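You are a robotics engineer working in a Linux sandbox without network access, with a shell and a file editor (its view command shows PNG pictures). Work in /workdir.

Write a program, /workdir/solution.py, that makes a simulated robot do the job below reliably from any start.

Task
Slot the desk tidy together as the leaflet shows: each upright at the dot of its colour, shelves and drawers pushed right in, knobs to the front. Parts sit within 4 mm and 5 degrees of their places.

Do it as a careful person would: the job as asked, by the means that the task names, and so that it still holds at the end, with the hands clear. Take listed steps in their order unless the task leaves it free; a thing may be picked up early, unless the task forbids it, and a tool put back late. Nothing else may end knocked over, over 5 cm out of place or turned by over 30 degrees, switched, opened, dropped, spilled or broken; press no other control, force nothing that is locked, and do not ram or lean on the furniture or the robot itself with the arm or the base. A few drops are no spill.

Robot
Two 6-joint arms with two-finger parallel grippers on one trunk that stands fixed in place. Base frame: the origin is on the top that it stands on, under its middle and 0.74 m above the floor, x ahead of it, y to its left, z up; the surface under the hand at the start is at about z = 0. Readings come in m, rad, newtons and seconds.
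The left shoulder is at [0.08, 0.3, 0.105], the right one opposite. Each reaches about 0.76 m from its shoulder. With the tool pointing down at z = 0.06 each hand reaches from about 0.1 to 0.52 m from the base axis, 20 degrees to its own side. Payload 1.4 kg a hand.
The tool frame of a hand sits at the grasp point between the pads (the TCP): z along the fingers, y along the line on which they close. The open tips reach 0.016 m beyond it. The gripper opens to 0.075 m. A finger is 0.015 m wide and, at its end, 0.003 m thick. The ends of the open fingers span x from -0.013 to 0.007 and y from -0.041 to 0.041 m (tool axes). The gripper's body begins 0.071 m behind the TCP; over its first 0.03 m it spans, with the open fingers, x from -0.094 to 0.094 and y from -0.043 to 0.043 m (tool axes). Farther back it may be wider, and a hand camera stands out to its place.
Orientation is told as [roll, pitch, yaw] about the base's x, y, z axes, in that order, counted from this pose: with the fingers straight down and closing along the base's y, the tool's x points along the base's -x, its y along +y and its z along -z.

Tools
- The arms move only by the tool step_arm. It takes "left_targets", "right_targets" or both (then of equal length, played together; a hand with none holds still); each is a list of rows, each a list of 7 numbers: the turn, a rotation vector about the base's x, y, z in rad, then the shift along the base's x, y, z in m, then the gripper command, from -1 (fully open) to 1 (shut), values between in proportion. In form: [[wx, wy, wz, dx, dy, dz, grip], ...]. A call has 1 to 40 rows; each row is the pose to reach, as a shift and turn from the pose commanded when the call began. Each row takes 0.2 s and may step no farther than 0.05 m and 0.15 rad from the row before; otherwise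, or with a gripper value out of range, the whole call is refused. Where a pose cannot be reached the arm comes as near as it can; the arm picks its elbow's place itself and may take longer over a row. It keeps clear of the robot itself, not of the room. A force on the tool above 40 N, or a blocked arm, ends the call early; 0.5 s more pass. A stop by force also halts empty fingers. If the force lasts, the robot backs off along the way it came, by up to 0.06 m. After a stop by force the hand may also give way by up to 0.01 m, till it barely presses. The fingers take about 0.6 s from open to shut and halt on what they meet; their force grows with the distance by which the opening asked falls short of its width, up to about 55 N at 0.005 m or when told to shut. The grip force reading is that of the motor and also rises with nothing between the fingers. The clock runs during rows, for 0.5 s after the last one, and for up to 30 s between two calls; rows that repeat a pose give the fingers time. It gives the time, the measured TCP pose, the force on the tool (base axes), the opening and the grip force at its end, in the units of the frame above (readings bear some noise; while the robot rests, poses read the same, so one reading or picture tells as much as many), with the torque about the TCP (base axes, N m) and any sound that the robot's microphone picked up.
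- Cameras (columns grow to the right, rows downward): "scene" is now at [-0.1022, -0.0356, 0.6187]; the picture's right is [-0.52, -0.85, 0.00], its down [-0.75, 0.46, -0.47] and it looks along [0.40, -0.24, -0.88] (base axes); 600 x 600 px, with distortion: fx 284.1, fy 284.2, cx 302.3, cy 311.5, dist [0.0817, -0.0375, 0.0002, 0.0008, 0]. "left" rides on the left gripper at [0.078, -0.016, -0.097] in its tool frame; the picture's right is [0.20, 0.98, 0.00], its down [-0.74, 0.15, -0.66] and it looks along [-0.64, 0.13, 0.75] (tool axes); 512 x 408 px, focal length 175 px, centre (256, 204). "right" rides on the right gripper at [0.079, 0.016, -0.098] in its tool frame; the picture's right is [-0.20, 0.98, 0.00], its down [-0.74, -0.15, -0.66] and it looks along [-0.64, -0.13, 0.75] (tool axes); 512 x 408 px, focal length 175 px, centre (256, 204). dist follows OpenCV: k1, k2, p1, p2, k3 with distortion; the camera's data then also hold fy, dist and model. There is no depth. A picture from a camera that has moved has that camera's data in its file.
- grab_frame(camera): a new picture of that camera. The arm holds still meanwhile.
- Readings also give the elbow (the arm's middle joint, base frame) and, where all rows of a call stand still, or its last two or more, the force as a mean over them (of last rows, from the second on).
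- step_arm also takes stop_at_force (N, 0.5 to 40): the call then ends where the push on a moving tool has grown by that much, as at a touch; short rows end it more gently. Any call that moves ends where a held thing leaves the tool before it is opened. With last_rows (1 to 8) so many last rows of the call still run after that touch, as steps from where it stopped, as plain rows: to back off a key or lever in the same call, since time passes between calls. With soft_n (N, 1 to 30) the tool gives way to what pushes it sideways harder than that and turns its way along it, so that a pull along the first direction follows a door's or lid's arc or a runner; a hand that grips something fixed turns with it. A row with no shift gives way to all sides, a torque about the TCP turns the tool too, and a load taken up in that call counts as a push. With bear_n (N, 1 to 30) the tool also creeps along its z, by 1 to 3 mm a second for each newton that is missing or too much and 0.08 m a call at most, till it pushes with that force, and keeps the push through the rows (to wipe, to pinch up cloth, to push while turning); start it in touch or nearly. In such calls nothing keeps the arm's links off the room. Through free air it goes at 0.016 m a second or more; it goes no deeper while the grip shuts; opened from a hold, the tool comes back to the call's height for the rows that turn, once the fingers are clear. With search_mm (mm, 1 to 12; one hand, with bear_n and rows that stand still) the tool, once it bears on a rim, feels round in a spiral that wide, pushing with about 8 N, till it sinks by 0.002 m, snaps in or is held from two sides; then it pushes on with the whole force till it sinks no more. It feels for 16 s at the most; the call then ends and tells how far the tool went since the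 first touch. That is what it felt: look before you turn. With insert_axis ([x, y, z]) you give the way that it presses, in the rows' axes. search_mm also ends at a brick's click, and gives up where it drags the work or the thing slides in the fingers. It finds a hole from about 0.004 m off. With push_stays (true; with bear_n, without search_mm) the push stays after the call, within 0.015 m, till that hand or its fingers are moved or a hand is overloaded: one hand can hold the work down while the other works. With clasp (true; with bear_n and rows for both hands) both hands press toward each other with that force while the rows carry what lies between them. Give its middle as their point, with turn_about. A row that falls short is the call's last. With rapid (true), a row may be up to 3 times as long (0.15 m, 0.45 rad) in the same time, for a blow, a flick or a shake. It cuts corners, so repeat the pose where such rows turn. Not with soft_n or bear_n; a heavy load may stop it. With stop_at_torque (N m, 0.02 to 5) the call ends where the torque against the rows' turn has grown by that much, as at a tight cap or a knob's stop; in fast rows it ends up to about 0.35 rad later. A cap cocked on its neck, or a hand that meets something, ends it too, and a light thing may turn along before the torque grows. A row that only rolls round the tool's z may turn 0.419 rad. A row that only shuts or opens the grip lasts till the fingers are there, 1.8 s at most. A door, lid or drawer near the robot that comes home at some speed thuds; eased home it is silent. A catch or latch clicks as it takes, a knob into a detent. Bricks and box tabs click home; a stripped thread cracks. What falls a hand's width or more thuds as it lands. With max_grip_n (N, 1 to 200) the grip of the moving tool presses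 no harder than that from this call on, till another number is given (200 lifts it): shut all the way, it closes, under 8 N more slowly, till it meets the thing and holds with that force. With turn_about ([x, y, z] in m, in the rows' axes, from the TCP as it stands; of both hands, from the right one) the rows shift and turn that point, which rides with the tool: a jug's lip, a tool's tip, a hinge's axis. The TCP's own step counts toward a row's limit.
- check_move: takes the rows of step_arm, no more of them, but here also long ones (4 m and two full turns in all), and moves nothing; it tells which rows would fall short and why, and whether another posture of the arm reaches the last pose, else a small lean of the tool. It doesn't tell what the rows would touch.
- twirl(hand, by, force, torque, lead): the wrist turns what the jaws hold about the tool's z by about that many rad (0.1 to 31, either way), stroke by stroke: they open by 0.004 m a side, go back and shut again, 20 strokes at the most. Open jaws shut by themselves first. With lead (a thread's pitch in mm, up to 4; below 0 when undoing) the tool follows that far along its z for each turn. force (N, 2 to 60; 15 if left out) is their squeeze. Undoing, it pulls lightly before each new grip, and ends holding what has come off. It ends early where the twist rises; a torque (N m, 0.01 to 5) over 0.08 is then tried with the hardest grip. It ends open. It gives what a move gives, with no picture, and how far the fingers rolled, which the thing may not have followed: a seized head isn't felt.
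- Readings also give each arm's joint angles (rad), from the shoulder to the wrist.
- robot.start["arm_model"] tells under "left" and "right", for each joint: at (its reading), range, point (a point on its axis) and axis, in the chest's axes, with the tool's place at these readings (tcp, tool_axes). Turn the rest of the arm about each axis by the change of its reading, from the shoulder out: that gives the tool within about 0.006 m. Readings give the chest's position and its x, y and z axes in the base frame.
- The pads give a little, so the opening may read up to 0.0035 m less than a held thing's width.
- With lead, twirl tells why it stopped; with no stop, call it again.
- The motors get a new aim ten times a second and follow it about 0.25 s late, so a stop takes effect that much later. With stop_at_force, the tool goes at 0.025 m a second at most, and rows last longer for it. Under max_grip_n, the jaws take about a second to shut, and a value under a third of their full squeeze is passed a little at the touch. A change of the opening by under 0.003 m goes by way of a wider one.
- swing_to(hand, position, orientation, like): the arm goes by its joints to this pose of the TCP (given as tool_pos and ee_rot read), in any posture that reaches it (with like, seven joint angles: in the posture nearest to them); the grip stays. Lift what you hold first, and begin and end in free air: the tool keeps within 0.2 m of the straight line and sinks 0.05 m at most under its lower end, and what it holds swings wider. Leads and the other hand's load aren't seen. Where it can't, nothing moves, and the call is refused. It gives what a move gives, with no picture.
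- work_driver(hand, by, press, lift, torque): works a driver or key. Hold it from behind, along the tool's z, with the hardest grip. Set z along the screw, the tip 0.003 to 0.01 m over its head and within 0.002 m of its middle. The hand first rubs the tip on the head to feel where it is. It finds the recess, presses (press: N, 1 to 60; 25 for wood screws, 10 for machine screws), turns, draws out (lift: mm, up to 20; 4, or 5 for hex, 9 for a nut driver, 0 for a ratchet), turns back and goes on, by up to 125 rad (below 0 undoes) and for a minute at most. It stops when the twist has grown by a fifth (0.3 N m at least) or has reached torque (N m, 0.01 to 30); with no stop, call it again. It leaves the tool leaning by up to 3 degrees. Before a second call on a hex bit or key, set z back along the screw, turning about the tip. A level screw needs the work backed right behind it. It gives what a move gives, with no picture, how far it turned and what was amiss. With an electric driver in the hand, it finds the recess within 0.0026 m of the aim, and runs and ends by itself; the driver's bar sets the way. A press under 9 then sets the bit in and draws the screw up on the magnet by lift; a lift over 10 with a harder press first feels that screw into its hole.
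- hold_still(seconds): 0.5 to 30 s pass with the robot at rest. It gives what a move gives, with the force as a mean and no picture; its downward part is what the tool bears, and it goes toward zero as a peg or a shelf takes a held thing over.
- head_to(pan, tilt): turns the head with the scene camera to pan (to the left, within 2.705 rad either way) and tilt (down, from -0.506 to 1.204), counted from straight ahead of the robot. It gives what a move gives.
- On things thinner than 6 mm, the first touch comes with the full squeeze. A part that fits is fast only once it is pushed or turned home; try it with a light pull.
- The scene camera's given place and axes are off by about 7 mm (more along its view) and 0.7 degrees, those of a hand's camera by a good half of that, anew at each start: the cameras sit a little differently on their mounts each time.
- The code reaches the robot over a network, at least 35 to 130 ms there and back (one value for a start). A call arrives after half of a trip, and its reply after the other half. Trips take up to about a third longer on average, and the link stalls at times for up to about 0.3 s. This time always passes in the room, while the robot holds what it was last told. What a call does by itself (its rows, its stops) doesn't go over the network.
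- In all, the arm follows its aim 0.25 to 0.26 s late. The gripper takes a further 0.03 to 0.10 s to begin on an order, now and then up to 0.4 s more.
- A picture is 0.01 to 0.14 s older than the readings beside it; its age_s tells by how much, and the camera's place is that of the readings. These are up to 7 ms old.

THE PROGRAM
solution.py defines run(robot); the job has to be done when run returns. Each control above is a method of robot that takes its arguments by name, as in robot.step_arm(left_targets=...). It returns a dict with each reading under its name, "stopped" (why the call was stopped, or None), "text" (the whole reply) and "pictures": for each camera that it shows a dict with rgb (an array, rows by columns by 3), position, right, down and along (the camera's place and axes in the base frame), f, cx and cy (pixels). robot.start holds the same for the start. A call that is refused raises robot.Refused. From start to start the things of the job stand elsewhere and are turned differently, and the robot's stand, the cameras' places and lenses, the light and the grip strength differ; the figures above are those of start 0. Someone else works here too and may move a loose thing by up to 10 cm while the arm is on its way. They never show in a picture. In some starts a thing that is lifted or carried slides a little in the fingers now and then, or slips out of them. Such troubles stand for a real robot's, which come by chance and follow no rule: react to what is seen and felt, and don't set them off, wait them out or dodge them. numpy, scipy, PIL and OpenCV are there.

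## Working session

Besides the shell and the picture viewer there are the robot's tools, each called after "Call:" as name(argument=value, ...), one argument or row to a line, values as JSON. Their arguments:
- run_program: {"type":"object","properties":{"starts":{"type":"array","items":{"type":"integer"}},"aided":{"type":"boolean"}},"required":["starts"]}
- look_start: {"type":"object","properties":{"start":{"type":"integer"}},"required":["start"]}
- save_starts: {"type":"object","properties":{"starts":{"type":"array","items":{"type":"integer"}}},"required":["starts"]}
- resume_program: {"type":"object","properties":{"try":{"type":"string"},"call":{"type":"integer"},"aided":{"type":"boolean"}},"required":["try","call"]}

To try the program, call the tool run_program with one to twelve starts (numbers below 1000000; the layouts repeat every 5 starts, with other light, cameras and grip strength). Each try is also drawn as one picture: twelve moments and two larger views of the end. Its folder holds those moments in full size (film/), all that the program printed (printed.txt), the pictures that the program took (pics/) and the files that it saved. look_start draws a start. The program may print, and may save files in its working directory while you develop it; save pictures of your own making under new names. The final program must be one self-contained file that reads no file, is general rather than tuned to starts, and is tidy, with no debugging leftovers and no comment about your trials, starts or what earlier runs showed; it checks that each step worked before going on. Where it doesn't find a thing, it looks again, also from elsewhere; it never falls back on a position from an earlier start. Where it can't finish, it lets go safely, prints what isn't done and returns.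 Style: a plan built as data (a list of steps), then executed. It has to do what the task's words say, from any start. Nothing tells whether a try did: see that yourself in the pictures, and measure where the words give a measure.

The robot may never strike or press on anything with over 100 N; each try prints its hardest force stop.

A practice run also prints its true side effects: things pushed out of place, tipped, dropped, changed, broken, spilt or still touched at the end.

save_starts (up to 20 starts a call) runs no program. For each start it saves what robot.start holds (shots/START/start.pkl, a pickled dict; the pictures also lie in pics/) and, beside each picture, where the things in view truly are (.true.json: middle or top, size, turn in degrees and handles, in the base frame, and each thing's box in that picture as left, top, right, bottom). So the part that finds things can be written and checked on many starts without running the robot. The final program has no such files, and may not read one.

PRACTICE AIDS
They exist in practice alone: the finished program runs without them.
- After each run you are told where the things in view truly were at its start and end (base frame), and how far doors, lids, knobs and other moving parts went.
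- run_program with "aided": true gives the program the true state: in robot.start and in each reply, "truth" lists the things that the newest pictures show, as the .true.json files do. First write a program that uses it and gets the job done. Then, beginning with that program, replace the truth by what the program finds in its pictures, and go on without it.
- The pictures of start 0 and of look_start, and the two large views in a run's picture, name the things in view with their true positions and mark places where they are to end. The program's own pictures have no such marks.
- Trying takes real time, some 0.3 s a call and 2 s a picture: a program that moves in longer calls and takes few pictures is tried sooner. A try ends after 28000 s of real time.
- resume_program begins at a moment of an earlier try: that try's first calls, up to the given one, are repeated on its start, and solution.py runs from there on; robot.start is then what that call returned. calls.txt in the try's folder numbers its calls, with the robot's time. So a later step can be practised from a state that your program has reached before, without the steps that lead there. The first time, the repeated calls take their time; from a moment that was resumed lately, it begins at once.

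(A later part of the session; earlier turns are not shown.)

```bash
cd /workdir; cat src/h_bench.py src/i_survey.py src/j_kinds.py
```

```text
# ---------------------------------------------------------------- what is known of the table

PARKED = np.array([-0.4, -1.0, 1.9, 0.67, 1.57, 0.0])
SHELVES = ("shelf 1", "shelf 2", "shelf 3")
STANDING = ("base", "long holder", "short holder", "shelf rest", "pink drawer", "mint drawer", "purple drawer")
SURE, LIKELY = 0.72, 0.44


def grip_pose(point, facing, lean):
    """A tool pose at a point (mm): camera facing that way round z, fingers leaning the same way (degrees)."""
    return at(*point) @ spin(z=facing * DEG) @ spin(y=-lean * DEG) @ frame(TOOL_DOWN)


def hand_room(arm, poses):
    """For many tool poses: the joints' leeway, or less where the hand comes near the trunk or the arm's column."""
    joints = arm.link.joints(poses)
    places = arm.link.unfold(np.nan_to_num(joints))[1]
    points = np.stack([places[..., 2, :], places[..., 3, :], (poses @ arm.mount)[..., :3, 3], poses[..., :3, 3]], axis=-2)
    trunk = np.hypot(points[..., 0] + 0.22 * np.maximum(points[..., 2] - 0.04, 0), points[..., 1]) - 0.04
    gaps = np.minimum(trunk, arm.link.column.distance(points)) - (LINK_RADIUS, LINK_RADIUS, CAMERA_RADIUS, 0.03)
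    return np.minimum(leeway(joints), 4 * gaps.min(-1))


def unpacked_kit():
    """All things by name, the parts sitting in their holders."""
    shapes = {"base": base_shape(), "back board": board_shape(), "panda rail": rail_shape(),
              "lemon panel": panel_shape(), "shelf rest": rest_shape(),
              "long holder": Shape([block(-125, 125, -55, 55, 0, 20, "pine")]),
              "short holder": Shape([block(-80, 80, -50, 50, 0, 20, "pine")])}
    for colour, grooves in zip(SLOT_X, ((0, 1), (1, "panel"), ("panel", 2), (2, 0))):
        shapes[colour + " upright"] = upright_shape(colour, *grooves)
    shapes.update({name: shelf_shape() for name in SHELVES})
    shapes.update({paint + " drawer": drawer_shape(paint) for paint in ("pink", "mint", "purple")})
    things = {name: Thing(name, shape) for name, shape in shapes.items()}
    for name, seat in (("lemon panel", at(0, -36, 5)), ("panda rail", at(0, 0, 5)), ("back board", at(0, 36, 0))):
        things[name].put(things["long holder"], seat)
    for colour, x in zip(SLOT_X, (-57, -19, 19, 57)):
        things[colour + " upright"].put(things["short holder"], at(x))
    for name, x in zip(SHELVES, (-88, 0, 88)):
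        things[name].put(things["shelf rest"], at(x, 0, 14))
    return things


class Doubt:
    """The joint uncertainty (mm, degrees) of the arms' offsets, the scene camera's seat and the things' places."""

    def __init__(self, spreads):
        ends = np.cumsum([len(values) for values in spreads.values()])
        self.span = {owner: np.arange(end - len(spreads[owner]), end) for owner, end in zip(spreads, ends)}
        self.matrix = np.diag(np.concatenate(list(spreads.values())) ** 2.0)

    def widen(self, owner, spreads):
        self.matrix[self.span[owner], self.span[owner]] += np.square(spreads)

    def rows(self, eye, thing):
        """How each error would move a thing in the picture of a camera, as twists."""
        rows = np.zeros((6, len(self.matrix)))
        rows[:, self.span[eye]], rows[:, self.span[thing]] = -eye.twists, thing.twists
        return rows

    def learn(self, eye, thing, twist, noise):
        """Shares out a seen misplacement among its likely causes; a surprising one means that the thing moved."""
        rows = self.rows(eye, thing)
        for spread in (0, 3, 10, 60):
            self.widen(thing, (spread, spread, spread / 2))
            expected = rows @ self.matrix @ rows.T + noise
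            if twist @ np.linalg.solve(expected, twist) < 20:
                break
        else:
            rows[:, self.span[eye]] = 0
            expected = rows @ self.matrix @ rows.T + noise
        debug("  learn", thing.name, spread, round(twist @ np.linalg.solve(expected, twist), 1))
        gain = np.linalg.solve(expected, rows @ self.matrix).T
        self.matrix = self.matrix - gain @ expected @ gain.T
        for owner, span in self.span.items():
            owner.correct(gain[span] @ twist)


class Bench:
    """The arms, the things, and the looking and travelling that every step needs."""

    def __init__(self, robot):
        self.robot = robot
        self.arms = [Arm(robot, hand) for hand in HANDS]
        self.things = unpacked_kit()
        self.base = self.things["base"]
        self.head = Head(robot, self.arms)
        self.doubt = Doubt({self.head: (6, 6, 9, 0.7, 0.7, 0.7),
                            **{arm: (0.7, 0.7, 0.7, 1.8, 1.8, 1.8) for arm in self.arms},
                            **{thing: (0, 0, 0) for thing in self.things.values()}})

    def known(self):
        return [thing for thing in self.things.values() if thing.root.seat is not None]

    def standing(self):
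        return [thing for thing in self.known() if thing.carrier is None]

    def carried(self, carrier):
        return [thing for thing in self.things.values() if thing.carrier is carrier]

    def loose(self, names):
        """Those of some parts that are not in the tidy yet."""
        return [self.things[name] for name in names if self.things[name].carrier is not self.base]

    def group(self, root, pose):
        """The bodies of a thing and of what sits in it, if it stood at a pose."""
        return [(root.shape, pose)] + [(thing.shape, pose @ thing.seat) for thing in self.carried(root)]

    def strangers(self, root):
        return [thing.body for thing in self.known() if thing.root is not root]

    def other(self, arm):
        return self.arms[1 - self.arms.index(arm)]

    def obstacles(self, but=()):
        return FIXTURES + [thing.obstacle for thing in self.known() if thing not in but]

    # ------------------------------------------------------------ travelling

    def travel(self, arm, joints):
        load = self.carried(arm)
        sweep = Sweep(arm, self.obstacles(load) + self.other(arm).hulls(), max(arm.opening, arm.width),
                      [(thing.shape, thing.seat) for thing in load])
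        for margin, rounds in ((0.025, 24), (0.016, 50), (0.009, 120)):
            corners = Route(sweep, arm.joints, joints, margin).corners(rounds)
            if corners is not None:
                break
        else:
            raise Trouble(f"there is no free way for the {arm.hand} arm")
        debug("travel", arm.hand, margin, len(corners), round(norm(np.diff(corners, axis=0) * JOINT_LEVER).sum(), 2), joints)
        path = []
        for first, last in zip(corners, corners[1:]):
            count = 4 + int(norm((last - first) * JOINT_LEVER) / 0.026)
            path += list(first + np.sin(np.linspace(0, np.pi / 2, count + 1)[1:, None]) ** 2 * (last - first))
        arm.move(path)

    def park(self, arm):
        if np.abs(arm.joints - PARKED).max() > 0.15:
            self.travel(arm, PARKED)

    def stand_back(self):
        for arm in self.arms:
            self.park(arm)

    def reach(self, arm, pose):
        """Takes a hand to a pose, or one leaned a little from it, with the other arm out of the way."""
        self.park(self.other(arm))
        self.travel(arm, arm.solve(arm.link.eased(pose)))

    # ------------------------------------------------------------ looking

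    def stand(self, thing, pose, spread):
        """Takes a thing to stand at a pose, give or take some millimetres."""
        thing.put(None, pose)
        self.doubt.widen(thing, (spread, spread, spread / 2))

    def locate(self, view, root, area):
        """The likeliest pose of a thing in an area of the table, and the share of its outline that is found there."""
        others, found = self.strangers(root), [(0.0, 0.0, np.eye(4))]
        hidden = view.blind | view.covered([apply(pose, shape.hull.corners) for shape, pose in others], 0)
        for colour, place in likely_places(view, self.group(root, np.eye(4)), hidden, area, 4):
            pixels_per_mm = MM * view.focal[0] / norm(view.pose[:3, 3] - apply(place, root.shape.middle))
            fit = Fit(view, self.group(root, place), freedom(place, (5, 5, 3), (0.7, 0.7, 5)), others,
                      round(4 + 10 * pixels_per_mm))
            if colour > 0.12 and fit.count > 30:
                found.append((fit.quality + colour, fit.quality, fit.motion @ place))
            debug("   candidate", round(colour, 2), round(fit.quality, 2), fit.count, tw(place), tw(fit.motion @ place))
        _, quality, pose = max(found, key=lambda entry: entry[0])
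        debug("locate", root.name, round(quality, 2), tw(pose))
        return pose, quality

    def find(self, eye, view, root, anywhere=False, play=1):
        """Finds a standing thing in a camera's picture and learns from that; gives the share of its outline seen.

        play is how much the camera may be bent away from its pose, counted from that of a hand in free air.
        """
        give = np.c_[freedom(view.pose, 0.7, 0.1), eye.twists * 0.2 * (eye is not self.head)] * play

        def aligned():
            rows, loose = self.doubt.rows(eye, root), freedom(root.place, (3, 3, 0), (0, 0, 1.2))
            spread = rows @ self.doubt.matrix @ rows.T + give @ give.T + loose @ loose.T
            fit = Fit(view, self.group(root, root.place), np.linalg.cholesky(spread), self.strangers(root),
                      6 if eye is self.head else 16)
            debug("find", getattr(eye, "hand", "head"), root.name, round(fit.quality, 2), fit.count, tw(inverse(root.place) @ fit.motion @ root.place))
            keep("find", view, self.group(root, root.place), self.strangers(root), fit)
            return fit

        fit = None if root.place is None else aligned()
        if fit is None or fit.quality < 0.6:
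            area = TABLE if fit is None or anywhere else root.place[:2, 3] + [[-0.13], [0.13]]
            pose, quality = self.locate(view, root, area)
            if quality > max(LIKELY, fit.quality + 0.08 if fit else 0):
                debug("PLACED", root.name, tw(pose), tw(root.place) if fit else "")
                self.stand(root, pose, 60)
                self.doubt.learn(eye, root, unscrew(pose @ inverse(root.place)), give @ give.T * 25)
                fit = aligned()
        if fit is None or fit.quality < LIKELY:
            return 0.0
        seen = inverse(view.pose) @ fit.motion @ root.place
        self.doubt.widen(root, (0.3, 0.3, 0.1))
        self.doubt.widen(eye, 0.01 if eye is self.head else 0.08)
        self.doubt.learn(eye, root, unscrew(fit.motion), (fit.doubt + give @ give.T) * (SURE / fit.quality) ** 4)
        view.pose = eye.camera
        root.seat = root.place if eye is self.head else view.pose @ seen
        debug("  offsets", getattr(eye, "offsets", 0) / DEG if eye is not self.head else tw(eye.fix), "place", tw(root.place)[[0, 1, 5]], "seen", tw(inverse(root.place) @ root.seat))
        return fit.quality

    def glance(self, anywhere=False):
        """Looks over the whole table for things that are no longer where they were."""
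        view = self.head.look()
        for root in self.standing():
            self.find(self.head, view, root, anywhere)

    def sight(self, arm, root, play=1):
        """Finds a standing thing in a new picture of a hand's camera, and gives that picture or None."""
        view = arm.look()
        return view if self.find(arm, view, root, play=play) else None

    def refit(self, view, part, pivot, *spreads):
        """Corrects a part's seat by a picture, trying wider (mm, degrees) spreads as needed; tells if it was found."""
        others, fits = [thing.body for thing in self.known() if thing is not part], []
        pixels_per_mm = MM * view.focal[0] / norm(view.pose[:3, 3] - apply(part.pose, part.shape.middle))
        for shifts, turns in spreads:
            reach = round(3 + 2 * pixels_per_mm * (np.max(shifts) + np.max(turns)))
            fits.append(Fit(view, [part.body], freedom(pivot, shifts, turns), others, reach))
            debug("  refit", part.name, round(fits[-1].quality, 2), fits[-1].count, tw(inverse(pivot) @ fits[-1].motion @ pivot))
            keep("refit", view, [part.body], others, fits[-1])
            if fits[-1].quality > SURE:
                break
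        fit = fits[int(np.argmax([fit.quality - 0.04 * rank for rank, fit in enumerate(fits)]))]
        if fit.quality > 0.35:
            part.seat = part.seat @ inverse(part.pose) @ fit.motion @ part.pose
        return fit.quality > 0.35

    def viewpoints(self, point, height):
        """Hands and free poses from which a point on the table and a thing of some height there can be seen."""
        options = []
        for arm, swing, lean, far in product(self.arms, (0, -40, 40), range(-15, 61, 15), (0.11, 0.17)):
            outward = point - arm.link.foot[:2]
            facing = np.arctan2(outward[1], outward[0]) / DEG + swing
            pose = grip_pose(np.r_[point, 0.7 * height] / MM, facing, lean) @ shift(-0.2 * height, 0, -far)
            room = hand_room(arm, pose)
            if room > 0.05 and not self.carried(arm):
                cost = 0.002 * (abs(lean - 15) + abs(swing)) + 0.5 * far + 0.3 * norm(outward)
                options.append((cost - min(room, 0.2), arm, pose))
        given = []
        for _, arm, pose in sorted(options, key=lambda option: option[0]):
            if all(apart(pose, earlier) > 0.1 for earlier in given) and \
                    Sweep(arm, self.obstacles(), arm.width).gaps(arm.solve([pose]))[0] > 0.025:
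                given.append(pose)
                yield arm, pose

    def inspect(self, root, accept=lambda view: True):
        """Looks at a standing thing from close by, from several sides if need be."""
        height = max(apply(pose, shape.hull.corners)[:, 2].max() for shape, pose in self.group(root, np.eye(4)))
        for _ in range(2):
            for arm, pose in islice(self.viewpoints(root.pose[:2, 3], height), 3):
                self.reach(arm, pose)
                view = self.sight(arm, root)
                if view and accept(view):
                    return
            self.stand_back()
            self.glance(anywhere=True)
        raise Trouble(f"the {root.name} cannot be made out")


# ---------------------------------------------------------------- the first look round

def clear_the_view(bench):
    for arm in bench.arms:
        arm.find_fingers(View(bench.robot.start["pictures"][arm.hand]))
        arm.glide(arm.link.eased(shift(z=0.09) @ arm.pose), 0.015)
        arm.glide(arm.link.eased(shift(z=0.03) @ arm.pose, 0.3), 0.02)
    bench.stand_back()


def views_of_the_table(bench):
    """Pictures from the head: as it stands, with each arm swung aside, and turned; then from the hands."""
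    head, (pan, tilt) = bench.head, bench.robot.start["head pan, tilt"]
    yield head, head.look()
    for arm in sorted(bench.arms, key=lambda arm: -arm.link.side * pan):
        bench.travel(arm, PARKED + (1.2, 0, 0, 0, 0, 0))
        yield head, head.look()
        bench.park(arm)
    for swing in (0.6, -0.6, 0):
        bench.robot.head_to(pan=pan + swing, tilt=tilt)
        yield head, head.look()
    for y in (0, 0.3, 0.6, -0.3, -0.6):
        for arm, pose in islice(bench.viewpoints(np.array([0.3, y]), 0.2), 1):
            bench.reach(arm, pose)
            yield arm, arm.look()


def sort_uprights(bench, view):
    """Reads the colour on top of each upright in the holder; tells whether all four are plain."""
    uprights = [bench.things[colour + " upright"] for colour in SLOT_X]
    seats, mark = [upright.seat for upright in uprights], grid((-1.5, 0, 1.5), (5, 9, 13), [148]) * MM
    votes = np.array([view.likeness_at(apply(upright.pose, mark), view.blind).mean(0) for upright in uprights])
    votes = votes[:, [PAINT_INDEX[colour] for colour in SLOT_X]]
    order = max(permutations(range(4)), key=lambda order: votes[order, range(4)].sum())
    debug("colours", order, votes[order, range(4)], votes.sum())
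    for upright, place in zip(uprights, order):
        upright.seat = seats[place]
    return np.sort(votes[order, range(4)])[1] > 0.15


def survey(bench, step):
    clear_the_view(bench)
    roots = [bench.things[name] for name in STANDING]
    for eye, view in views_of_the_table(bench):
        for root in roots:
            if root.place is None:
                bench.find(eye, view, root)
        missing = [root.name for root in roots if root.place is None]
        if not missing:
            break
    else:
        raise Trouble("not found: " + ", ".join(missing))
    bench.inspect(bench.things["short holder"], partial(sort_uprights, bench))
    bench.inspect(bench.base)


# ---------------------------------------------------------------- how each kind of part is held and fitted

@dataclass(frozen=True, eq=False)
class Kind:
    """Lengths are in mm and angles in degrees; poses and points are in the part's own frame.

    end is the middle of the end that goes in first, with x across the part's thickness, y along the end and
    z the way in. half is that end's half size, and depth the way from the slot's mouth to home.
    """

    grips: list
    opening: float
    thickness: float
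    lift: float
    end: np.ndarray = None
    half: tuple = (0, 0)
    depth: float = 0
    least_hold: float = 0
    run_up: float = 6
    stand_off: float = 0
    corners: tuple = ((1, 1), (-1, -1), (1, -1), (-1, 1))
    tilt: tuple = (6, 0)
    inset: tuple = (3, 0)
    backing: float = 0
    touch: tuple = (1.5, 1.5)
    force: float = 1.5
    wiggle: float = 0.7
    push_at: tuple = None
    spare_grips: tuple = ()


def end_frame(point, across, way):
    return at(*point) @ frame(np.c_[across, cross(way, across), way])


def plate_grips(*rows):
    """Grips from above on a plate that faces y, looking along it either way: (offset, height, lean)."""
    return [grip_pose((side * x, 0, z), 90 - 90 * side, lean) for x, z, lean in rows for side in (1, -1)]


def tip_grips(y, z, leans):
    """Grips across x, looking along y, told by where the fingertips come."""
    return [grip_pose((0, y, z), 90, lean) @ at(z=-16) for lean in leans]


BASE = Kind([grip_pose((0, -3, 24), facing, lean) for lean in (0, 15, 30, -15) for facing in (90, -90)], 69, 64, 25)
BOARD = Kind(plate_grips(*[(-10, 108, lean) for lean in (12, 0, 25, 38, -12, 50)], (-50, 108, 12), (-50, 108, 38)), 24, 6, 26,
             end_frame((0, 0, 6), Y, -Z), (3, 80), 14, 14, tilt=(7, 3), inset=(3, 4), push_at=(0, 0, 124))
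UPRIGHT = Kind([grip_pose((0, y, z), facing, lean) for y, z, facing, lean in (
    (-8, 122, 90, 12), (-8, 124, 90, 0), (-12, 118, 90, 25), (-15, 115, 90, 37), (-20, 110, 90, 50), (-25, 105, 90, 62),
    (8, 126, -90, 0), (8, 126, -90, 15), (8, 126, -90, 30))], 24, 9, 26,
    end_frame((0, -3, 6), X, -Z), (4.5, 33), 14, 14, stand_off=25, corners=((1, 1), (-1, 1)), tilt=(7, 7), inset=(3, 0), backing=6, wiggle=1.2, push_at=(0, 9, 148))
RAIL = Kind(plate_grips((0, 48, 15), (0, 48, 0), (-10, 42, 15), (0, 48, 30), (0, 48, 45), (0, 50, 55), (-60, 32, 30), (-60, 32, 45)), 24, 6, 26,
            end_frame((0, 0, 14), Y, -Z), (3, 100), 14, 12, run_up=20, tilt=(8, 0), wiggle=0.5, push_at=(0, 0, 66))
PANEL = Kind(plate_grips((0, 56, 28), (-10, 58, 15), (-15, 45, 15), (-15, 45, 30), (-22, 68, 0), (0, 56, 45), (-20, 34, 15)), 22, 6, 26,
             end_frame((0, 0, 0), Y, -Z), (3, 35), 103, 25, run_up=8, corners=((1, 1),), tilt=(1.5, 0), inset=(2, 0), touch=(-1, 0), push_at=(0, 0, 62))
SHELF = Kind(tip_grips(-39, -5, (25, 15, 35, 5, 45)), 72, 57, 22, end_frame((0, 45, 3), -Z, Y), (3, 28.5), 90, 22,
             corners=((1, 1), (-1, 1)), tilt=(7, 0), touch=(3, 1), force=1, wiggle=1.2, push_at=(0, -45, 3), spare_grips=tip_grips(38, -5, (0, -15, 15, -30)))
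DRAWER = Kind(tip_grips(-32, 8, (25, 35, 15, 45, 5)), 68, 49, 22, end_frame((0, 44, 17.5), X, Y), (24.5, 17.5), 89, 34,
              corners=((1, 1), (-1, 1)), tilt=(5, 0), inset=(2, 4), backing=-2.7, touch=(3, 0.3), force=1, push_at=(0, -56, 18),
              spare_grips=tip_grips(0, 8, (0, 20, -20, 40)))


@dataclass(frozen=True, eq=False)
class Step:
    """One line of the plan: an action, and for a part: which ones would do, their kind and the home in the base."""

    title: str
    action: object
    parts: tuple = ()
    kind: Kind = None
    home: np.ndarray = None

    @cached_property
    def mouth(self):
        """Where the part's leading end enters, in the base's frame."""
        return self.home @ self.kind.end @ at(z=-self.kind.depth)

    def seat(self, depth, corner=(0, 0)):
        """The part's pose in the base at some depth, tilted so that a corner leads."""
        tilt = np.multiply(self.kind.tilt, corner) * DEG
        return self.mouth @ at(z=depth) @ spin(tilt[1], -tilt[0]) @ inverse(self.kind.end)

    @cached_property
    def earlier(self):
        """The steps that have put their parts in before this one."""
        return [step for step in PLAN[:PLAN.index(self)] if step.parts]
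```

```bash
cd /workdir; cat src/k_choose.py src/l_handle.py
```

```text
# ---------------------------------------------------------------- choosing hands, grips and places

@dataclass(eq=False)
class Hold:
    """A hand and its grip on a part, how deep the part can be held in its slot, and its seat when it was taken."""

    arm: Arm
    part: Thing
    grip: np.ndarray
    depth: float = 0
    first_seat: np.ndarray = None


def built_before(bench, step):
    """What stands in the base when a step comes up, in the base's frame."""
    return [(bench.base.shape.hull, np.eye(4))] + [(bench.things[done.parts[0]].shape.hull, done.home) for done in step.earlier]


@cache
def held_depths(bench, step):
    """For each grip: how far the part can go in before the fingers, opened a little, would meet the tidy."""
    kind, depths = step.kind, np.r_[0:step.kind.depth:2, step.kind.depth]
    skin, found = gripper_skin(kind.thickness + 8), []
    for grip in kind.grips:
        gaps = least_gaps(np.array([apply(step.seat(depth) @ grip, skin) for depth in depths]), 0, built_before(bench, step))
        found.append(np.r_[-1, depths][np.argmin(np.r_[gaps, 0] > 2.5 * MM)])
    return found


def standing_poses(pose, kind):
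    return np.stack([pose, at(z=kind.lift) @ pose], axis=-3)


def fitting_poses(step, depth):
    """The part's seats that the hand has to reach: tilted before the mouth, and as deep as it is held."""
    return np.array([step.seat(-step.kind.run_up, step.kind.corners[0]), step.seat(0), step.seat(depth)])


def room_at(arm, grip, poses):
    return hand_room(arm, poses @ grip).min(-1)


def is_clear(bench, hold, kind, poses, margin, but=()):
    """Whether the open hand stays off everything else at some poses of the part."""
    sweep = Sweep(hold.arm, bench.obstacles([hold.part, *but]), kind.opening * MM)
    return sweep.gaps(hold.arm.link.joints(poses @ hold.grip)).min() > margin


def takings(bench, part, kind, grips, pose, but=()):
    """The room that each hand has with each grip to take a part from a pose; negative where it cannot."""
    poses, rooms = standing_poses(pose, kind), np.zeros((2, len(grips)))
    for (a, arm), (g, grip) in product(enumerate(bench.arms), enumerate(grips)):
        rooms[a, g] = room_at(arm, grip, poses)
        if rooms[a, g] > 0 and not is_clear(bench, Hold(arm, part, grip), kind, poses, MM, but):
            rooms[a, g] = -1
    return rooms


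def fittings(bench, step, bases):
    """The room that each hand has with each grip to fit a part, for some poses of the base."""
    kind = step.kind
    return np.array([[room_at(arm, grip, bases[:, None] @ fitting_poses(step, depth)) - (depth < kind.least_hold)
                      for grip, depth in zip(kind.grips, held_depths(bench, step))] for arm in bench.arms])


def merit(taking, fitting):
    """How good each hand and grip is (first two axes); above zero where it will do."""
    rank = np.arange(fitting.shape[1])[:, None] / fitting.shape[1]
    return np.minimum(np.minimum(taking[..., None] + 0.06 * np.sign(taking[..., None]), fitting + 0.02), 0.25) * (1 - 0.3 * rank)


def best_hold(bench, step, parts, anywhere=False):
    """The best way to take one of some parts from where it stands (or from anywhere) into its place."""
    kind, options = step.kind, []
    fitting = fittings(bench, step, bench.base.pose[None])
    for part in parts:
        taking = np.ones(fitting.shape[:2]) if anywhere else takings(bench, part, kind, kind.grips, part.pose)
        options += [(score, Hold(bench.arms[a], part, kind.grips[g], held_depths(bench, step)[g]))
                    for (a, g, _), score in np.ndenumerate(merit(taking, fitting)) if score > 0]
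    for score, hold in sorted(options, key=lambda option: -option[0]):
        if is_clear(bench, hold, kind, bench.base.pose @ fitting_poses(step, hold.depth)[:2], 4 * MM):
            debug("hold", step.title, hold.part.name, hold.arm.hand, [g is hold.grip for g in kind.grips].index(True), hold.depth, round(score, 2))
            return hold
    return None


def table_poses(rows):
    """Poses on the table for rows of x, y and heading."""
    poses = np.tile(np.eye(4), (len(rows), 1, 1))
    poses[:, :3, :3], poses[:, :2, 3] = about(2, rows[:, 2]), rows[:, :2]
    return poses


def gaps_round(bench, poses, points, but):
    """How far some points of a thing would stay from everything else, for each of some poses."""
    return least_gaps(points @ poses[:, :3, :3].transpose(0, 2, 1) + poses[:, None, :3, 3], 0, bench.obstacles(but))


WORKING_AREA = Hull(np.r_[grid((-111, 111), (-58, 58), (0, 20)), grid((-105, 105), [-150], (25, 60))] * MM)


def stopovers(bench, part, kind):
    """Free places, as (carrier, seat), where a part can be put down and taken up anew."""
    if kind is SHELF:
        places = [(bench.things["shelf rest"], at(x, 0, 14)) for x in (-88, 0, 88)]
        places += [(bench.things[name], at(x, y, 20)) for name, y in (("long holder", -33), ("short holder", -28))
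                   for x in (-45, 0, 45)]
        return [(carrier, seat) for carrier, seat in places
                if gaps_round(bench, (carrier.pose @ seat)[None], part.shape.hull.dots(0.01), [part, carrier])[0] > 0.015]
    if kind is DRAWER:
        poses = table_poses(grid(np.arange(0.15, 0.47, 0.02), np.arange(-0.6, 0.6, 0.02), np.arange(-135, -44, 22.5) * DEG))
        poses = poses[gaps_round(bench, poses, part.shape.hull.dots(0.02), [part]) > 0.025]
        return [(None, pose) for pose in poses[WORKING_AREA.distance(apply(inverse(bench.base.pose), poses[:, :3, 3])) > 0.07]]
    return []


def best_stopover(bench, step, parts):
    """A hold, a carrier and a seat by way of which one of some parts can get to its place."""
    kind, options = step.kind, []
    grips, fitting = [*kind.grips, *kind.spare_grips], fittings(bench, step, bench.base.pose[None])
    for part in parts:
        places = stopovers(bench, part, kind)
        if not places:
            continue
        poses = np.array([seat if carrier is None else carrier.pose @ seat for carrier, seat in places])
        there = np.array([[room_at(arm, grip, standing_poses(poses, kind)) for grip in grips] for arm in bench.arms])
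        onward = np.minimum(there[:, :len(kind.grips)], fitting).max((0, 1))
        score = np.minimum(np.minimum(takings(bench, part, kind, grips, part.pose)[..., None] + 0.03, there), onward)
        score = np.minimum(score, 0.25) * (1 - 0.5 * norm(poses[:, :3, 3] - part.pose[:3, 3]))
        options += [(score[a, g, p], Hold(bench.arms[a], part, grips[g]), places[p], poses[p]) for a, g, p in np.argwhere(score > 0.03)]
    for score, hold, place, pose in sorted(options, key=lambda option: -option[0])[:60]:
        with supposing(bench):
            hold.part.put(*place)
            if is_clear(bench, hold, kind, standing_poses(pose, kind), MM) and best_hold(bench, step, [hold.part]):
                debug("stopover", hold.part.name, hold.arm.hand, round(score, 2), tw(pose))
                return hold, *place
    return None


@contextmanager
def supposing(bench):
    """Lets things be moved in thought only."""
    before = [(thing, dict(vars(thing))) for thing in bench.things.values()]
    try:
        yield
    finally:
        for thing, state in before:
            vars(thing).update(state)


def fingertip_pushes(bench, step, part, depth):
    """Hands and tool poses (in the part's frame) with which the shut fingertips can push it from a depth to home."""
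    kind, way, options = step.kind, step.kind.end[:3, 2], []
    seats = np.array([step.seat(depth - 12), step.seat((depth + kind.depth) / 2), step.seat(kind.depth + 1)])
    level = abs(way[2]) < 0.5
    for facing, lean, roll in product(range(0, 360, 30), range(0, 61, 10), (0, 45, -45, 90, -90)):
        tool = grip_pose(kind.push_at - 5 * Z * level, facing, lean) @ spin(z=roll * DEG) @ at(z=-16)
        tip = apply(tool, grid((-6, 6), (-3, 3), [16]) * MM)
        tool = shift(*way * (np.dot(kind.push_at, way) * MM - (tip @ way).max())) @ tool
        for arm in bench.arms:
            room = room_at(arm, tool, bench.base.pose @ seats)
            if room > 0.04:
                options.append((min(room, 0.2) + 0.15 * tool[:3, 2] @ way - 0.0004 * abs(roll), arm, tool))
    for score, arm, tool in sorted(options, key=lambda option: -option[0]):
        shank = gripper_skin(0)[gripper_skin(0)[:, 2] < 0]
        if part.shape.hull.distance(apply(tool, shank)).min() > -MM and \
                Sweep(arm, bench.obstacles([part]), 0).gaps(arm.link.joints(bench.base.pose @ seats @ tool)).min() > 2 * MM:
            debug("push", arm.hand, round(score, 2), tool[:3, 2], tool[:3, 0])
            yield arm, tool


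def rehearse(bench, steps, pose):
    """Whether all steps could be done with the base at a pose."""
    with supposing(bench):
        bench.base.put(None, pose)
        for step in steps:
            parts = bench.loose(step.parts)
            hold = best_hold(bench, step, parts)
            if hold is None and best_stopover(bench, step, parts):
                hold = best_hold(bench, step, parts, anywhere=True)
            if hold is None:
                debug("rehearsal fails", step.title, tw(pose))
                return False
            hold.part.put(bench.base, step.home)
            if hold.depth < step.kind.depth and not any(fingertip_pushes(bench, step, hold.part, hold.depth)):
                debug("rehearsal fails to push", step.title, tw(pose))
                return False
    return True


def best_base_pose(bench, steps):
    """A hold on the base and a free pose for it at which the hands have most room for the steps."""
    base, now = bench.base, bench.base.pose
    poses = table_poses(grid(np.arange(0.22, 0.44, 0.015), now[1, 3] + np.arange(-0.3, 0.3, 0.015), np.arange(-150, -22, 7.5) * DEG))
    gaps = gaps_round(bench, poses, WORKING_AREA.dots(0.02), [base])
    poses, gaps = poses[gaps > 0.01], gaps[gaps > 0.01]
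    carrying = np.minimum(takings(bench, base, BASE, BASE.grips, now)[..., None],
                          [[room_at(arm, grip, standing_poses(poses, BASE)) for grip in BASE.grips] for arm in bench.arms])
    carrying = merit(np.ones(carrying.shape[:2]), carrying).reshape(-1, len(poses))
    scores, gone = [], [base]
    for step in steps:
        kind, fitting = step.kind, fittings(bench, step, poses)
        taking = np.array([takings(bench, part, kind, [*kind.grips, *kind.spare_grips], part.pose, gone) for part in bench.loose(step.parts)])
        score = merit(taking[..., :len(kind.grips)].max(0), fitting).max((0, 1))
        if kind.spare_grips:
            share = np.where(taking.max(2).min(0) > 0, 0.6, 0.35)
            score = np.maximum(score, (share[:, None] * fitting.max(1).clip(max=0.3)).max(0) - 0.02)
        scores.append(score)
        gone += bench.loose(step.parts)
    total = np.min(scores, axis=0) + 0.3 * np.mean(scores, axis=0) + np.minimum(gaps, 0.03)
    total -= 0.2 * np.array([apart(now, pose) for pose in poses]) + (carrying.max(0) < 0.02)
    total -= 0.05 * (poses[:, :3, 0] @ now[:3, 0] < np.cos(27 * DEG))
    tried = []
    for index in np.argsort(-total)[:400]:
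        if len(tried) < 12 and total[index] > -0.1 and all(apart(poses[index], pose) > 0.025 for pose in tried):
            tried.append(poses[index])
            debug("base pose", tw(poses[index]), round(total[index], 3), round(gaps[index], 3), np.array(scores)[:, index])
            if rehearse(bench, steps, poses[index]):
                a, g = divmod(carrying[:, index].argmax(), len(BASE.grips))
                return Hold(bench.arms[a], base, BASE.grips[g]), poses[index]
    raise Trouble("there is no place for the base at which the hands reach all parts")


# ---------------------------------------------------------------- taking up and putting down

def over(hold, clearance):
    """The tool's pose straight over its grip, with the fingertips some mm above the part."""
    rise = hold.part.shape.bounds[1, 2] - hold.grip[2, 3] + (16 + clearance) * MM
    return hold.arm.link.eased(shift(z=rise) @ hold.part.pose @ hold.grip)


def check_grip(hold, kind):
    if abs(hold.arm.opening / MM - kind.thickness + 0.7) > 2.5:
        debug("grip", hold.arm.opening)
        raise Trouble(f"the {hold.part.name} is not between the fingers")


def refit_held(bench, hold, view):
    """Learns from a picture whether a part has slid down or swung round in the fingers; tells if it was found."""
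    arm, part, fits = hold.arm, hold.part, []
    near_finger = [0, 1, 2] if arm.hand == "left" else [3, 4, 5]
    view.blind = view.covered(apply(arm.pose, gripper_lumps(arm.opening)[near_finger + [6, 7]]), 1)
    others = [thing.body for thing in bench.known() if thing is not part]
    taken, closing = arm.pose @ hold.first_seat, arm.pose[:3, 1]
    pads = frame(np.c_[cross(closing, taken[:3, 2]), closing, taken[:3, 2]], apply(arm.pose, 8 * MM * Z))
    for start, shifts, turns, reach in ((part.pose, (0.6, 0.4, 0.6), (0.5, 0.4, 0.5), 4),
                                        (taken @ at(z=-3), (2, 0.4, 5), (0.5, 3, 0.5), 24),
                                        (taken @ at(z=-5), (3, 0.5, 9), (0.7, 10, 0.7), 44)):
        fit = Fit(view, [(part.shape, start)], freedom(pads, shifts, turns), others, reach, HeldOutline)
        fits.append((fit.quality - 0.02 * len(fits) ** 2, fit.motion @ start))
        debug("  held", part.name, round(fit.quality, 2), fit.count, tw(inverse(pads) @ fits[-1][1] @ inverse(taken) @ pads))
        keep("held", view, [(part.shape, start)], others, fit)
        if len(fits) > 1 and max(quality for quality, _ in fits) > 0.62:
            break
    quality, pose = max(fits, key=lambda entry: entry[0])
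    if quality > 0.35:
        part.seat = inverse(arm.pose) @ pose
    return quality > 0.35


def pick(bench, hold, kind):
    """Takes a part up; tells False, with nothing touched, if it is no longer where the hold was chosen for."""
    arm, part, root, expected = hold.arm, hold.part, hold.part.root, hold.part.pose
    arm.set_fingers(kind.opening * MM)
    bench.reach(arm, over(hold, 35))
    if not bench.sight(arm, root):
        bench.inspect(root)
        return False
    if apart(expected, part.pose) > 0.025:
        return False
    arm.glide(over(hold, 8))
    view = bench.sight(arm, root)
    if not view or apart(expected, part.pose) > 0.03:
        return False
    if part is not root and not bench.refit(view, part, part.pose, ((1, 1, 0.3), (0.7, 0.7, 0.7)), ((4, 4, 1), (2, 2, 3))):
        raise Trouble(f"the {part.name} is not in the {root.name}")
    arm.settle(over(hold, 6), tolerance=1.3 * MM)
    arm.glide(part.pose @ hold.grip, 0.005)
    arm.set_fingers(0)
    check_grip(hold, kind)
    astray = pose_twist(inverse(arm.pose) @ part.pose @ hold.grip)
    debug("gripped", part.name, tw(twist_pose(astray)), arm.opening)
    hold.first_seat = twist_pose(astray * (1, 0, 1, 0, 1, 0)) @ inverse(hold.grip)
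    part.put(arm, hold.first_seat)
    lifted = at(z=kind.lift) @ arm.pose
    arm.glide(lifted, 0.004)
    arm.settle(lifted, tolerance=4 * MM)
    bench.doubt.widen(root, (1, 1, 0.3))
    check_grip(hold, kind)
    if not refit_held(bench, hold, arm.look()):
        raise Trouble(f"the {part.name} does not show in the hand")
    return True


def release(bench, hold, kind, carrier, seat):
    """Opens the fingers round a part that now sits in a carrier or on the table, and lifts them clear."""
    arm, part = hold.arm, hold.part
    arm.relax()
    if carrier is None:
        bench.stand(part, seat, 4)
    else:
        part.put(carrier, seat)
    arm.set_fingers(min(kind.thickness + 10, kind.opening) * MM)
    top = apply(part.pose, part.shape.hull.corners)[:, 2].max()
    arm.glide(arm.link.eased(shift(z=top + 26 * MM - arm.pose[2, 3]) @ arm.pose), 0.006)


def set_down(bench, hold, kind, carrier, seat):
    arm, part = hold.arm, hold.part

    def tool(height):
        return at(z=height) @ (seat if carrier is None else carrier.pose @ seat) @ inverse(part.seat)

    bench.reach(arm, tool(kind.lift))
    check_grip(hold, kind)
    view = arm.look()
    if carrier is not None:
        bench.find(arm, view, carrier)
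    refit_held(bench, hold, view)
    arm.settle(arm.link.eased(tool(kind.lift - 5)), tolerance=2 * MM)
    arm.glide(tool(-4), 0.003)
    release(bench, hold, kind, carrier, seat)
    bench.sight(arm, part.root)


def place_base(bench, step):
    """Carries the base to where both hands can work on it."""
    for _ in range(4):
        hold, pose = best_base_pose(bench, [step for step in PLAN if bench.loose(step.parts)])
        if pick(bench, hold, BASE):
            set_down(bench, hold, BASE, None, pose)
            return
    raise Trouble("the base cannot be taken up")
```

```bash
cd /workdir; cat src/m_tuck.py src/n_run.py dev/prelude.py dev/e4.py dev/build.sh
```

```text
# ---------------------------------------------------------------- fitting a part

class Tuck:
    """Works a held part into its slot, tilted so that one corner goes in first and finds the walls.

    The state tells where that corner is from its place at the mouth (u across, v along, w inward; mm), how the
    part is turned about it (degrees), and how it pushes (N). u and v count toward the walls at that corner.
    """

    def __init__(self, bench, hold, step, corner, offset):
        self.bench, self.hold, self.step, self.kind = bench, hold, step, step.kind
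        self.signs = np.array([*corner, 1])
        self.turn_signs = np.array([corner[1], -corner[0], -corner[0] * corner[1]]) * DEG
        self.corner = at(*np.multiply(self.kind.half, corner))
        self.state = dict(u=-self.kind.inset[0], v=offset - self.kind.inset[1], w=-self.kind.run_up,
                          skew=self.kind.tilt[1], tilt=self.kind.tilt[0], yaw=0, push_u=0, push_v=0, push_w=0)

    @property
    def mouth(self):
        return self.bench.base.pose @ self.step.mouth @ self.corner

    @property
    def measured(self):
        twist = pose_twist(inverse(self.mouth) @ self.hold.part.pose @ self.kind.end @ self.corner)
        return np.r_[twist[:3] * self.signs / MM, twist[3:] / self.turn_signs]

    @property
    def depth(self):
        """How far in the middle of the leading end is."""
        return (inverse(self.mouth) @ self.hold.part.pose @ self.kind.end)[2, 3] / MM

    def tool(self, values):
        pose = twist_pose(np.r_[values[:3] * self.signs * MM, values[3:6] * self.turn_signs])
        return self.mouth @ pose @ inverse(self.hold.part.seat @ self.kind.end @ self.corner)

    def values(self, **changes):
        return np.array(list({**self.state, **changes}.values()), float)

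    def look(self, play):
        view = self.bench.sight(self.hold.arm, self.bench.base, play)
        check_grip(self.hold, self.kind)
        return bool(view) and refit_held(self.bench, self.hold, view)

    def hover(self):
        arm, lead = self.hold.arm, self.hold.part.seat @ self.kind.end @ self.corner
        for back in (4, 0):
            arm.settle(arm.link.eased(self.tool(self.values(w=self.state["w"] - back)), -0.03), lead[:3, 3], (1 + back / 2) * MM)
            if not self.look(1):
                raise Trouble("the base does not show under the hand")
        arm.settle(self.tool(self.values()), lead[:3, 3])
        peek(self, "hover", 1)

    def anchor(self, axes):
        """Takes the corner's place along some axes to be where it is."""
        self.state.update({axis: value for axis, value in zip("uvw", self.measured) if axis in axes})

    def go(self, rows, at_corner=True, wiggle=(0, 0, 0, 0, 0, 0), **changes):
        """Goes to a changed state in some rows, pushing at the corner or at the middle of the end."""
        path = np.linspace(self.values(), self.values(**changes), rows + 1)
        path[:, :6] += np.sin(np.outer(np.linspace(0, 2 * np.pi, rows + 1), (1, 2, 1, 1, 2, 1))) * wiggle
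        self.state.update(changes)
        point = self.hold.part.seat @ self.kind.end @ (self.corner if at_corner else np.eye(4))
        self.hold.arm.press([self.tool(values) for values in path], point[:3, 3],
                            (path[:, 6:] * self.signs) @ self.mouth[:3, :3].T)

    def catch(self):
        """Slides the leading corner over the mouth until it meets the slot's side; tells whether it sank in."""
        kind = self.kind
        if kind.backing:
            self.go(4, v=self.state["v"] - kind.backing)
        self.go(2 + int(kind.run_up / 2), w=kind.touch[0])
        peek(self, "touch")
        self.go(2, push_w=kind.touch[1])
        self.go(8, u=0.5, push_u=1.5)
        peek(self, "slide")
        if self.measured[0] > 6.5:
            return False
        self.anchor("uw")
        self.go(6, tilt=1.5, w=self.state["w"] + 4, push_u=0.5, push_w=kind.force)
        peek(self, "untilt")
        for _ in range(2):
            if self.measured[2] < 6:
                self.anchor("w")
                self.go(8, wiggle=(0, not kind.tilt[1], 0, 0, 0.5, kind.wiggle), w=self.state["w"] + 4)
                peek(self, "sink")
        return self.measured[2] > 2.5

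    def sweep(self):
        """Takes the far corner off the rim and lets the leading one slide to the slot's end."""
        self.anchor("uvw")
        self.go(3, w=max(self.state["w"] - 2.5, 3), skew=self.kind.tilt[1], push_u=0.3, push_w=0)
        peek(self, "lift")
        self.go(8, wiggle=(0, 0, 0, 0, 0, self.kind.wiggle / 2), v=max(self.state["v"], 0) + 1, push_v=1.0)
        peek(self, "sweep")

    def work_in(self):
        """Pushes the part on as deep as it is to be held, rocking it where it sticks; tells whether it got there."""
        kind, goal, stalls = self.kind, self.hold.depth, 0
        while stalls < 3:
            before = self.depth
            self.anchor("uvw")
            w = min(self.state["w"] + max(3.5, 0.3 * self.state["w"]), goal + 2)
            skew = kind.tilt[1] * np.interp(w, (4.5, 8, 14), (1, 0.55, 0))
            rock = np.array((0, 0.5 * (skew == 0), 0, 0.3, 0.4, kind.wiggle)) * (0.7 + 0.5 * stalls)
            self.go(8, False, rock, w=w, skew=skew, tilt=0, push_u=0, push_v=0.8 * (skew > 0), push_w=kind.force * (1 + 0.5 * stalls))
            peek(self, "work in")
            if self.depth > goal - 1:
                return True
            stalls = stalls + 1 if self.depth < before + 1 else 0
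        return self.depth > kind.least_hold - 3

    def enter(self):
        if not self.catch():
            return False
        for _ in range(2):
            if self.kind.tilt[1]:
                self.sweep()
            if self.work_in():
                return True
            if not self.look(3) or self.measured[2] < 2.5:
                break
        return False

    def back_out(self):
        arm, depth = self.hold.arm, self.measured[2]
        arm.relax()
        arm.glide(arm.link.eased(shift(*self.mouth[:3, 2] * -(max(depth, 0) + self.kind.run_up + 4) * MM) @ arm.pose, -0.03), 0.003)
        self.bench.doubt.widen(self.bench.base, (2, 2, 0.7))


def tuck_in(bench, hold, step):
    """Brings a held part to its slot and in, trying other corners as needed."""
    kind, arm = step.kind, hold.arm
    corners = [corner for corner in kind.corners
               if hand_room(arm, bench.base.pose @ step.seat(-kind.run_up - 4, corner) @ inverse(hold.part.seat)) > -0.02]
    for attempt, (corner, offset) in enumerate(zip(cycle(corners or kind.corners), (0, 0, -1, 1, 1, -1, 0, 0))):
        tuck = Tuck(bench, hold, step, corner, offset)
        debug("== tuck", hold.part.name, attempt, tuck.signs)
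        if attempt == 0:
            bench.reach(arm, tuck.tool(tuck.values(v=tuck.state["v"] + kind.stand_off, w=-kind.run_up - 12)))
            if not tuck.look(1):
                raise Trouble("the base does not show under the hand")
        tuck.hover()
        if tuck.enter() and not again(tuck, attempt):
            release(bench, hold, kind, bench.base, step.seat(hold.depth))
            return
        tuck.back_out()
    raise Trouble(f"the {hold.part.name} does not go in")


def seen_depth(bench, arm, part, step):
    """How deep a part sits in its slot, by a new picture of a hand's camera; None if it does not show."""
    view = bench.sight(arm, bench.base)
    if view and bench.refit(view, part, part.pose @ step.kind.end, ((0.5, 0.5, 3), 0.7), ((1, 1, 20), 1.5)):
        debug("seen", part.name, tw(inverse(step.home) @ part.seat))
        return (inverse(step.mouth) @ part.seat @ step.kind.end)[2, 3] / MM
    return None


def nudge(bench, arm, tool, step, depth, force):
    """Pushes a part on from a depth with shaking fingertips, never far ahead of it; gives the depth they reach."""
    mouth, tip, stalls = bench.base.pose @ step.mouth, tool @ at(z=16), 0
    lead = inverse(step.kind.end) @ tip
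    while stalls < 2 and depth < step.kind.depth + 1:
        phase = np.linspace(0, 2 * np.pi, 9)
        places = np.c_[np.sin(2 * phase), np.sin(phase), np.linspace(depth, min(depth + 9, step.kind.depth + 4), 9)]
        places[:, :2] *= 0.6 + stalls
        arm.press([mouth @ at(*place) @ lead @ at(z=-16) for place in places], 16 * MM * Z, [mouth[:3, 2] * force] * 9)
        before, depth = depth, (apply(inverse(mouth) @ arm.pose, 16 * MM * Z) - lead[:3, 3])[2] / MM
        stalls = stalls + 1 if depth < before + 2 else 0
        peek_push(bench, arm, step, depth)
    return depth


def push_home(bench, arm, part, step):
    """Pushes a part that is partly in with the shut fingertips until it is seen to be home."""
    kind = step.kind
    for force in (0.3, 0.6, 1, 1.5, 2):
        depth = seen_depth(bench, arm, part, step)
        if depth is None:
            bench.inspect(bench.base)
            raise Trouble(f"the {part.name} does not show in the tidy")
        if depth > kind.depth - 1.5:
            return
        arm, tool = next(fingertip_pushes(bench, step, part, depth), (None, None))
        if arm is None:
            raise Trouble(f"the fingers cannot get at the {part.name}")
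        arm.set_fingers(0)
        bench.reach(arm, bench.base.pose @ step.seat(depth - 12) @ tool)
        depth = seen_depth(bench, arm, part, step) or depth
        arm.settle(bench.base.pose @ step.seat(depth - 5) @ tool, tolerance=1.3 * MM)
        reached = nudge(bench, arm, tool, step, depth - 5, force * kind.force)
        debug("pushed", part.name, round(depth, 1), round(reached, 1), arm.force)
        part.seat = step.seat(np.clip(reached, depth, kind.depth))
        bench.doubt.widen(bench.base, (2, 2, 0.7))
        arm.relax()
        arm.glide(arm.link.eased(bench.base.pose @ step.seat(reached - 25) @ tool), 0.005)
    raise Trouble(f"the {part.name} does not go right in")


def fetch(bench, step):
    """Takes up a part for a step, by way of another place if no hand can take it straight to the tidy."""
    for _ in range(6):
        parts = bench.loose(step.parts)
        hold = best_hold(bench, step, parts)
        if hold is not None:
            if pick(bench, hold, step.kind):
                return hold
            continue
        stopover = best_stopover(bench, step, parts)
        if stopover is None:
            raise Trouble(f"no hand can bring the {parts[0].name} to its place")
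        hold, carrier, seat = stopover
        if pick(bench, hold, step.kind):
            set_down(bench, hold, step.kind, carrier, seat)
    raise Trouble(f"the {step.parts[0]} cannot be taken up")


def fit_part(bench, step):
    bench.glance()
    hold = fetch(bench, step)
    tuck_in(bench, hold, step)
    push_home(bench, hold.arm, hold.part, step)
    bench.park(hold.arm)


# ---------------------------------------------------------------- the plan

def fitting(title, parts, kind, home):
    return Step(title, fit_part, parts, kind, home)


PLAN = [
    Step("find the parts", survey),
    Step("set the base down within reach", place_base),
    fitting("stand the back board in the base", ("back board",), BOARD, at(y=BOARD_Y)),
    *[fitting(f"stand the {colour} upright at its dot", (colour + " upright",), UPRIGHT, at(x)) for colour, x in SLOT_X.items()],
    fitting("slot the panda rail over the uprights", ("panda rail",), RAIL, at(0, RAIL_Y, 120)),
    fitting("slide the lemon panel down the middle", ("lemon panel",), PANEL, at(0, PANEL_Y, 20)),
    fitting("push in the left shelf", SHELVES, SHELF, at(-66.5, -3, SHELF_LEVELS[0] + 0.3)),
    fitting("push in the lower right shelf", SHELVES, SHELF, at(66.5, -3, SHELF_LEVELS[0] + 0.3)),
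    fitting("push in the upper right shelf", SHELVES, SHELF, at(66.5, -3, SHELF_LEVELS[1] + 0.3)),
    fitting("push in the pink drawer", ("pink drawer",), DRAWER, at(-66.5, -3, 20)),
    fitting("push in the mint drawer", ("mint drawer",), DRAWER, at(66.5, -3, 20)),
    fitting("push in the purple drawer", ("purple drawer",), DRAWER, at(66.5, -3, SHELF_LEVELS[0] + 6.1)),
]


def run(robot):
    bench = Bench(robot)
    for number, step in enumerate(PLAN):
        try:
            debug("STEP", number, step.title, checkpoint(bench, number))
            step.action(bench, step)
        except (Trouble, robot.Refused) as trouble:
            print(f"Stopped: {trouble}. Not done:", "; ".join(step.title for step in PLAN[number:]))
            return
    print("The desk tidy is together.")
import pickle
np.set_printoptions(precision=2, suppress=True, linewidth=170)
LOG = []
def tw(T):
    t = pose_twist(T); return np.round(np.r_[t[:3] / MM, t[3:] / DEG], 2)
NOW = [0]
DEBUG = open('debug.txt', 'w', buffering=1) if __name__ != '__main__' and 'STUB' not in globals() else None
np.set_printoptions(legacy='1.25')
def debug(*a): print(f'{NOW[0]:6.1f}', *a, file=DEBUG)
NAMES = {}
def keep(tag, view, bodies, others, fit=None):
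    if not hasattr(view, 'kept'): view.kept = cv2.imencode('.jpg', view.rgb.round().astype(np.uint8), [cv2.IMWRITE_JPEG_QUALITY, 96])[1]
    LOG.append(dict(tag=tag, t=NOW[0], rgb=view.kept, focal=view.focal, centre=view.centre, dist=view.dist, read=view.read, pose=view.pose.copy(), blind=np.packbits(view.blind),
        bodies=[(NAMES.get(id(s)), p) for s, p in bodies], others=[(NAMES.get(id(s)), p) for s, p in others], motion=None if fit is None else fit.motion, quality=None if fit is None else fit.quality))
TRACE = []
def trace(a):
    r = a.reply; h = a.hand; NOW[0] = r['t']
    if r['stopped'] or 'reach' in r['text'] or 'sound' in r['text'] or 'heard' in r['text']: debug('NOTE', r['stopped'], [l for l in r['text'].split('\n') if not l.startswith(('left_', 'right_', 'chest', 'head', 't:'))])
    TRACE.append(dict(hand=h, t=r['t'], aim=a.aim.copy(), reading=a.reading.copy(), way=a.way.copy(), force=a.force.copy(), torque=np.array(r[h + '_torque']), q=np.array(r[h + '_joint angles']), pos=np.array(r[h+'_tool_pos']), text=r['text'][:400]))
def which_layout(robot):
    L = robot.start.get('truth', [dict(name='desk tidy base', centre=(0.247, 0.114))])
    while isinstance(L, dict): L = L.get('things') or L.get('scene') or sum((v if isinstance(v, list) else [] for v in L.values()), [])
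    c = [t['centre'] for t in L if t['name'] == 'desk tidy base'][0]
    return int(np.argmin([np.hypot(c[0] - x, c[1] - y) for x, y, _ in LAYOUTS['base']]))
def save_log():
    pickle.dump(TRACE, open('trace.pkl', 'wb'))
    pickle.dump(LOG, open('log.pkl', 'wb'))
TRUE = {'desk tidy base': 'base', 'long board holder': 'long holder', 'short board holder': 'short holder', 'desk tidy leaflet': 'leaflet',
        'pink mini drawer': 'pink drawer', 'green mini drawer': 'mint drawer', 'purple mini drawer': 'purple drawer'}
LAYOUTS = {'base': [(0.257,-0.309,-95),(0.297,0.102,-74),(0.248,0.089,-84),(0.247,0.114,-91),(0.259,0.105,-112)],
 'long holder': [(0.42,-0.063,-93),(0.387,0.402,-89),(0.416,0.364,-94),(0.421,0.387,-90),(0.386,0.404,-75)],
 'short holder': [(0.327,-0.526,-90),(0.318,-0.13,-65),(0.2,-0.143,-88),(0.235,-0.119,-73),(0.146,-0.13,-68)],
 'shelf rest': [(0.171,-0.009,-65),(0.194,0.38,-69),(0.24,0.366,-85),(0.223,0.405,-77),(0.192,0.385,-101)],
 'pink drawer': [(0.18,-0.607,-117),(0.205,-0.274,-92),(0.224,-0.276,-92),(0.22,-0.269,-87),(0.237,-0.275,-94)],
 'mint drawer': [(0.194,-0.76,-120),(0.276,-0.393,-54),(0.199,-0.367,-89),(0.197,-0.368,-118),(0.254,-0.379,-55)],
 'purple drawer': [(0.452,-0.693,-85),(0.416,-0.303,-103),(0.362,-0.252,-83),(0.405,-0.18,-102),(0.48,-0.176,-73)]}
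def set_layout(b, n):
    T = b.things
    NAMES.update({id(t.shape): k for k, t in T.items()})
    for k, v in LAYOUTS.items():
        T[k].put(None, on_table(v[n][0], v[n][1], v[n][2] * DEG) @ shift(y=0.006 * ('drawer' in k)))
    for c, x in (('green', -57), ('red', -19), ('blue', 19), ('yellow', 57)): T[c + ' upright'].put(T['short holder'], shift(x * MM))
_kit = unpacked_kit
def unpacked_kit():
    things = _kit(); NAMES.update({id(t.shape): k for k, t in things.items()}); return things

def checkpoint(b, number):
    if 'STUB' in globals(): return ''
    name = lambda c: None if c is None else getattr(c, 'name', None) or c.hand
    state = dict(number=number, t=NOW[0], things={k: (name(t.carrier), t.seat, t.place) for k, t in b.things.items()}, doubt=b.doubt.matrix, head=(b.head.read, b.head.fix),
                 arms=[{k: v for k, v in vars(a).items() if k not in ('robot', 'link', 'reply')} for a in b.arms])
    pickle.dump(state, open(f'state{number}.pkl', 'wb')); return ''
def restore(b, state):
    owners = {**b.things, **{a.hand: a for a in b.arms}, None: None}
    for k, (c, seat, place) in state['things'].items(): t = b.things[k]; t.carrier, t.seat, t.place = owners[c], seat, place
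    b.doubt.matrix = state['doubt']; b.head.read, b.head.fix = state['head']
    for a, v in zip(b.arms, state['arms']): vars(a).update(v)
PEEK = True
def peek(t, tag, play=None):
    a = t.hold.arm; F = t.mouth[:3, :3].T @ a.force * t.signs; m = t.measured; seen = ''
    if PEEK and play != 0:
        with supposing(t.bench):
            view = a.look(); b = t.bench; r = b.base
            fit = Fit(view, b.group(r, r.pose), freedom(view.pose, 2, 0.6), b.strangers(r), 8)
            r.seat = fit.motion @ r.pose
            refit_held(b, t.hold, view); seen = t.measured
    debug(f'  > {tag:8s}', m, 'F', F.round(1), 'seen', seen)
def again(t, attempt): return False
_run = run
def run(robot):
    try: _run(robot)
    finally: save_log()
def peek_push(b, a, step, depth): debug('  > nudge', round(depth, 1), ((b.base.pose @ step.mouth)[:3, :3].T @ a.force).round(1))
#!/bin/bash
cd /workdir; cat src/[a-y]_*.py dev/prelude.py "$@" > solution.py
```

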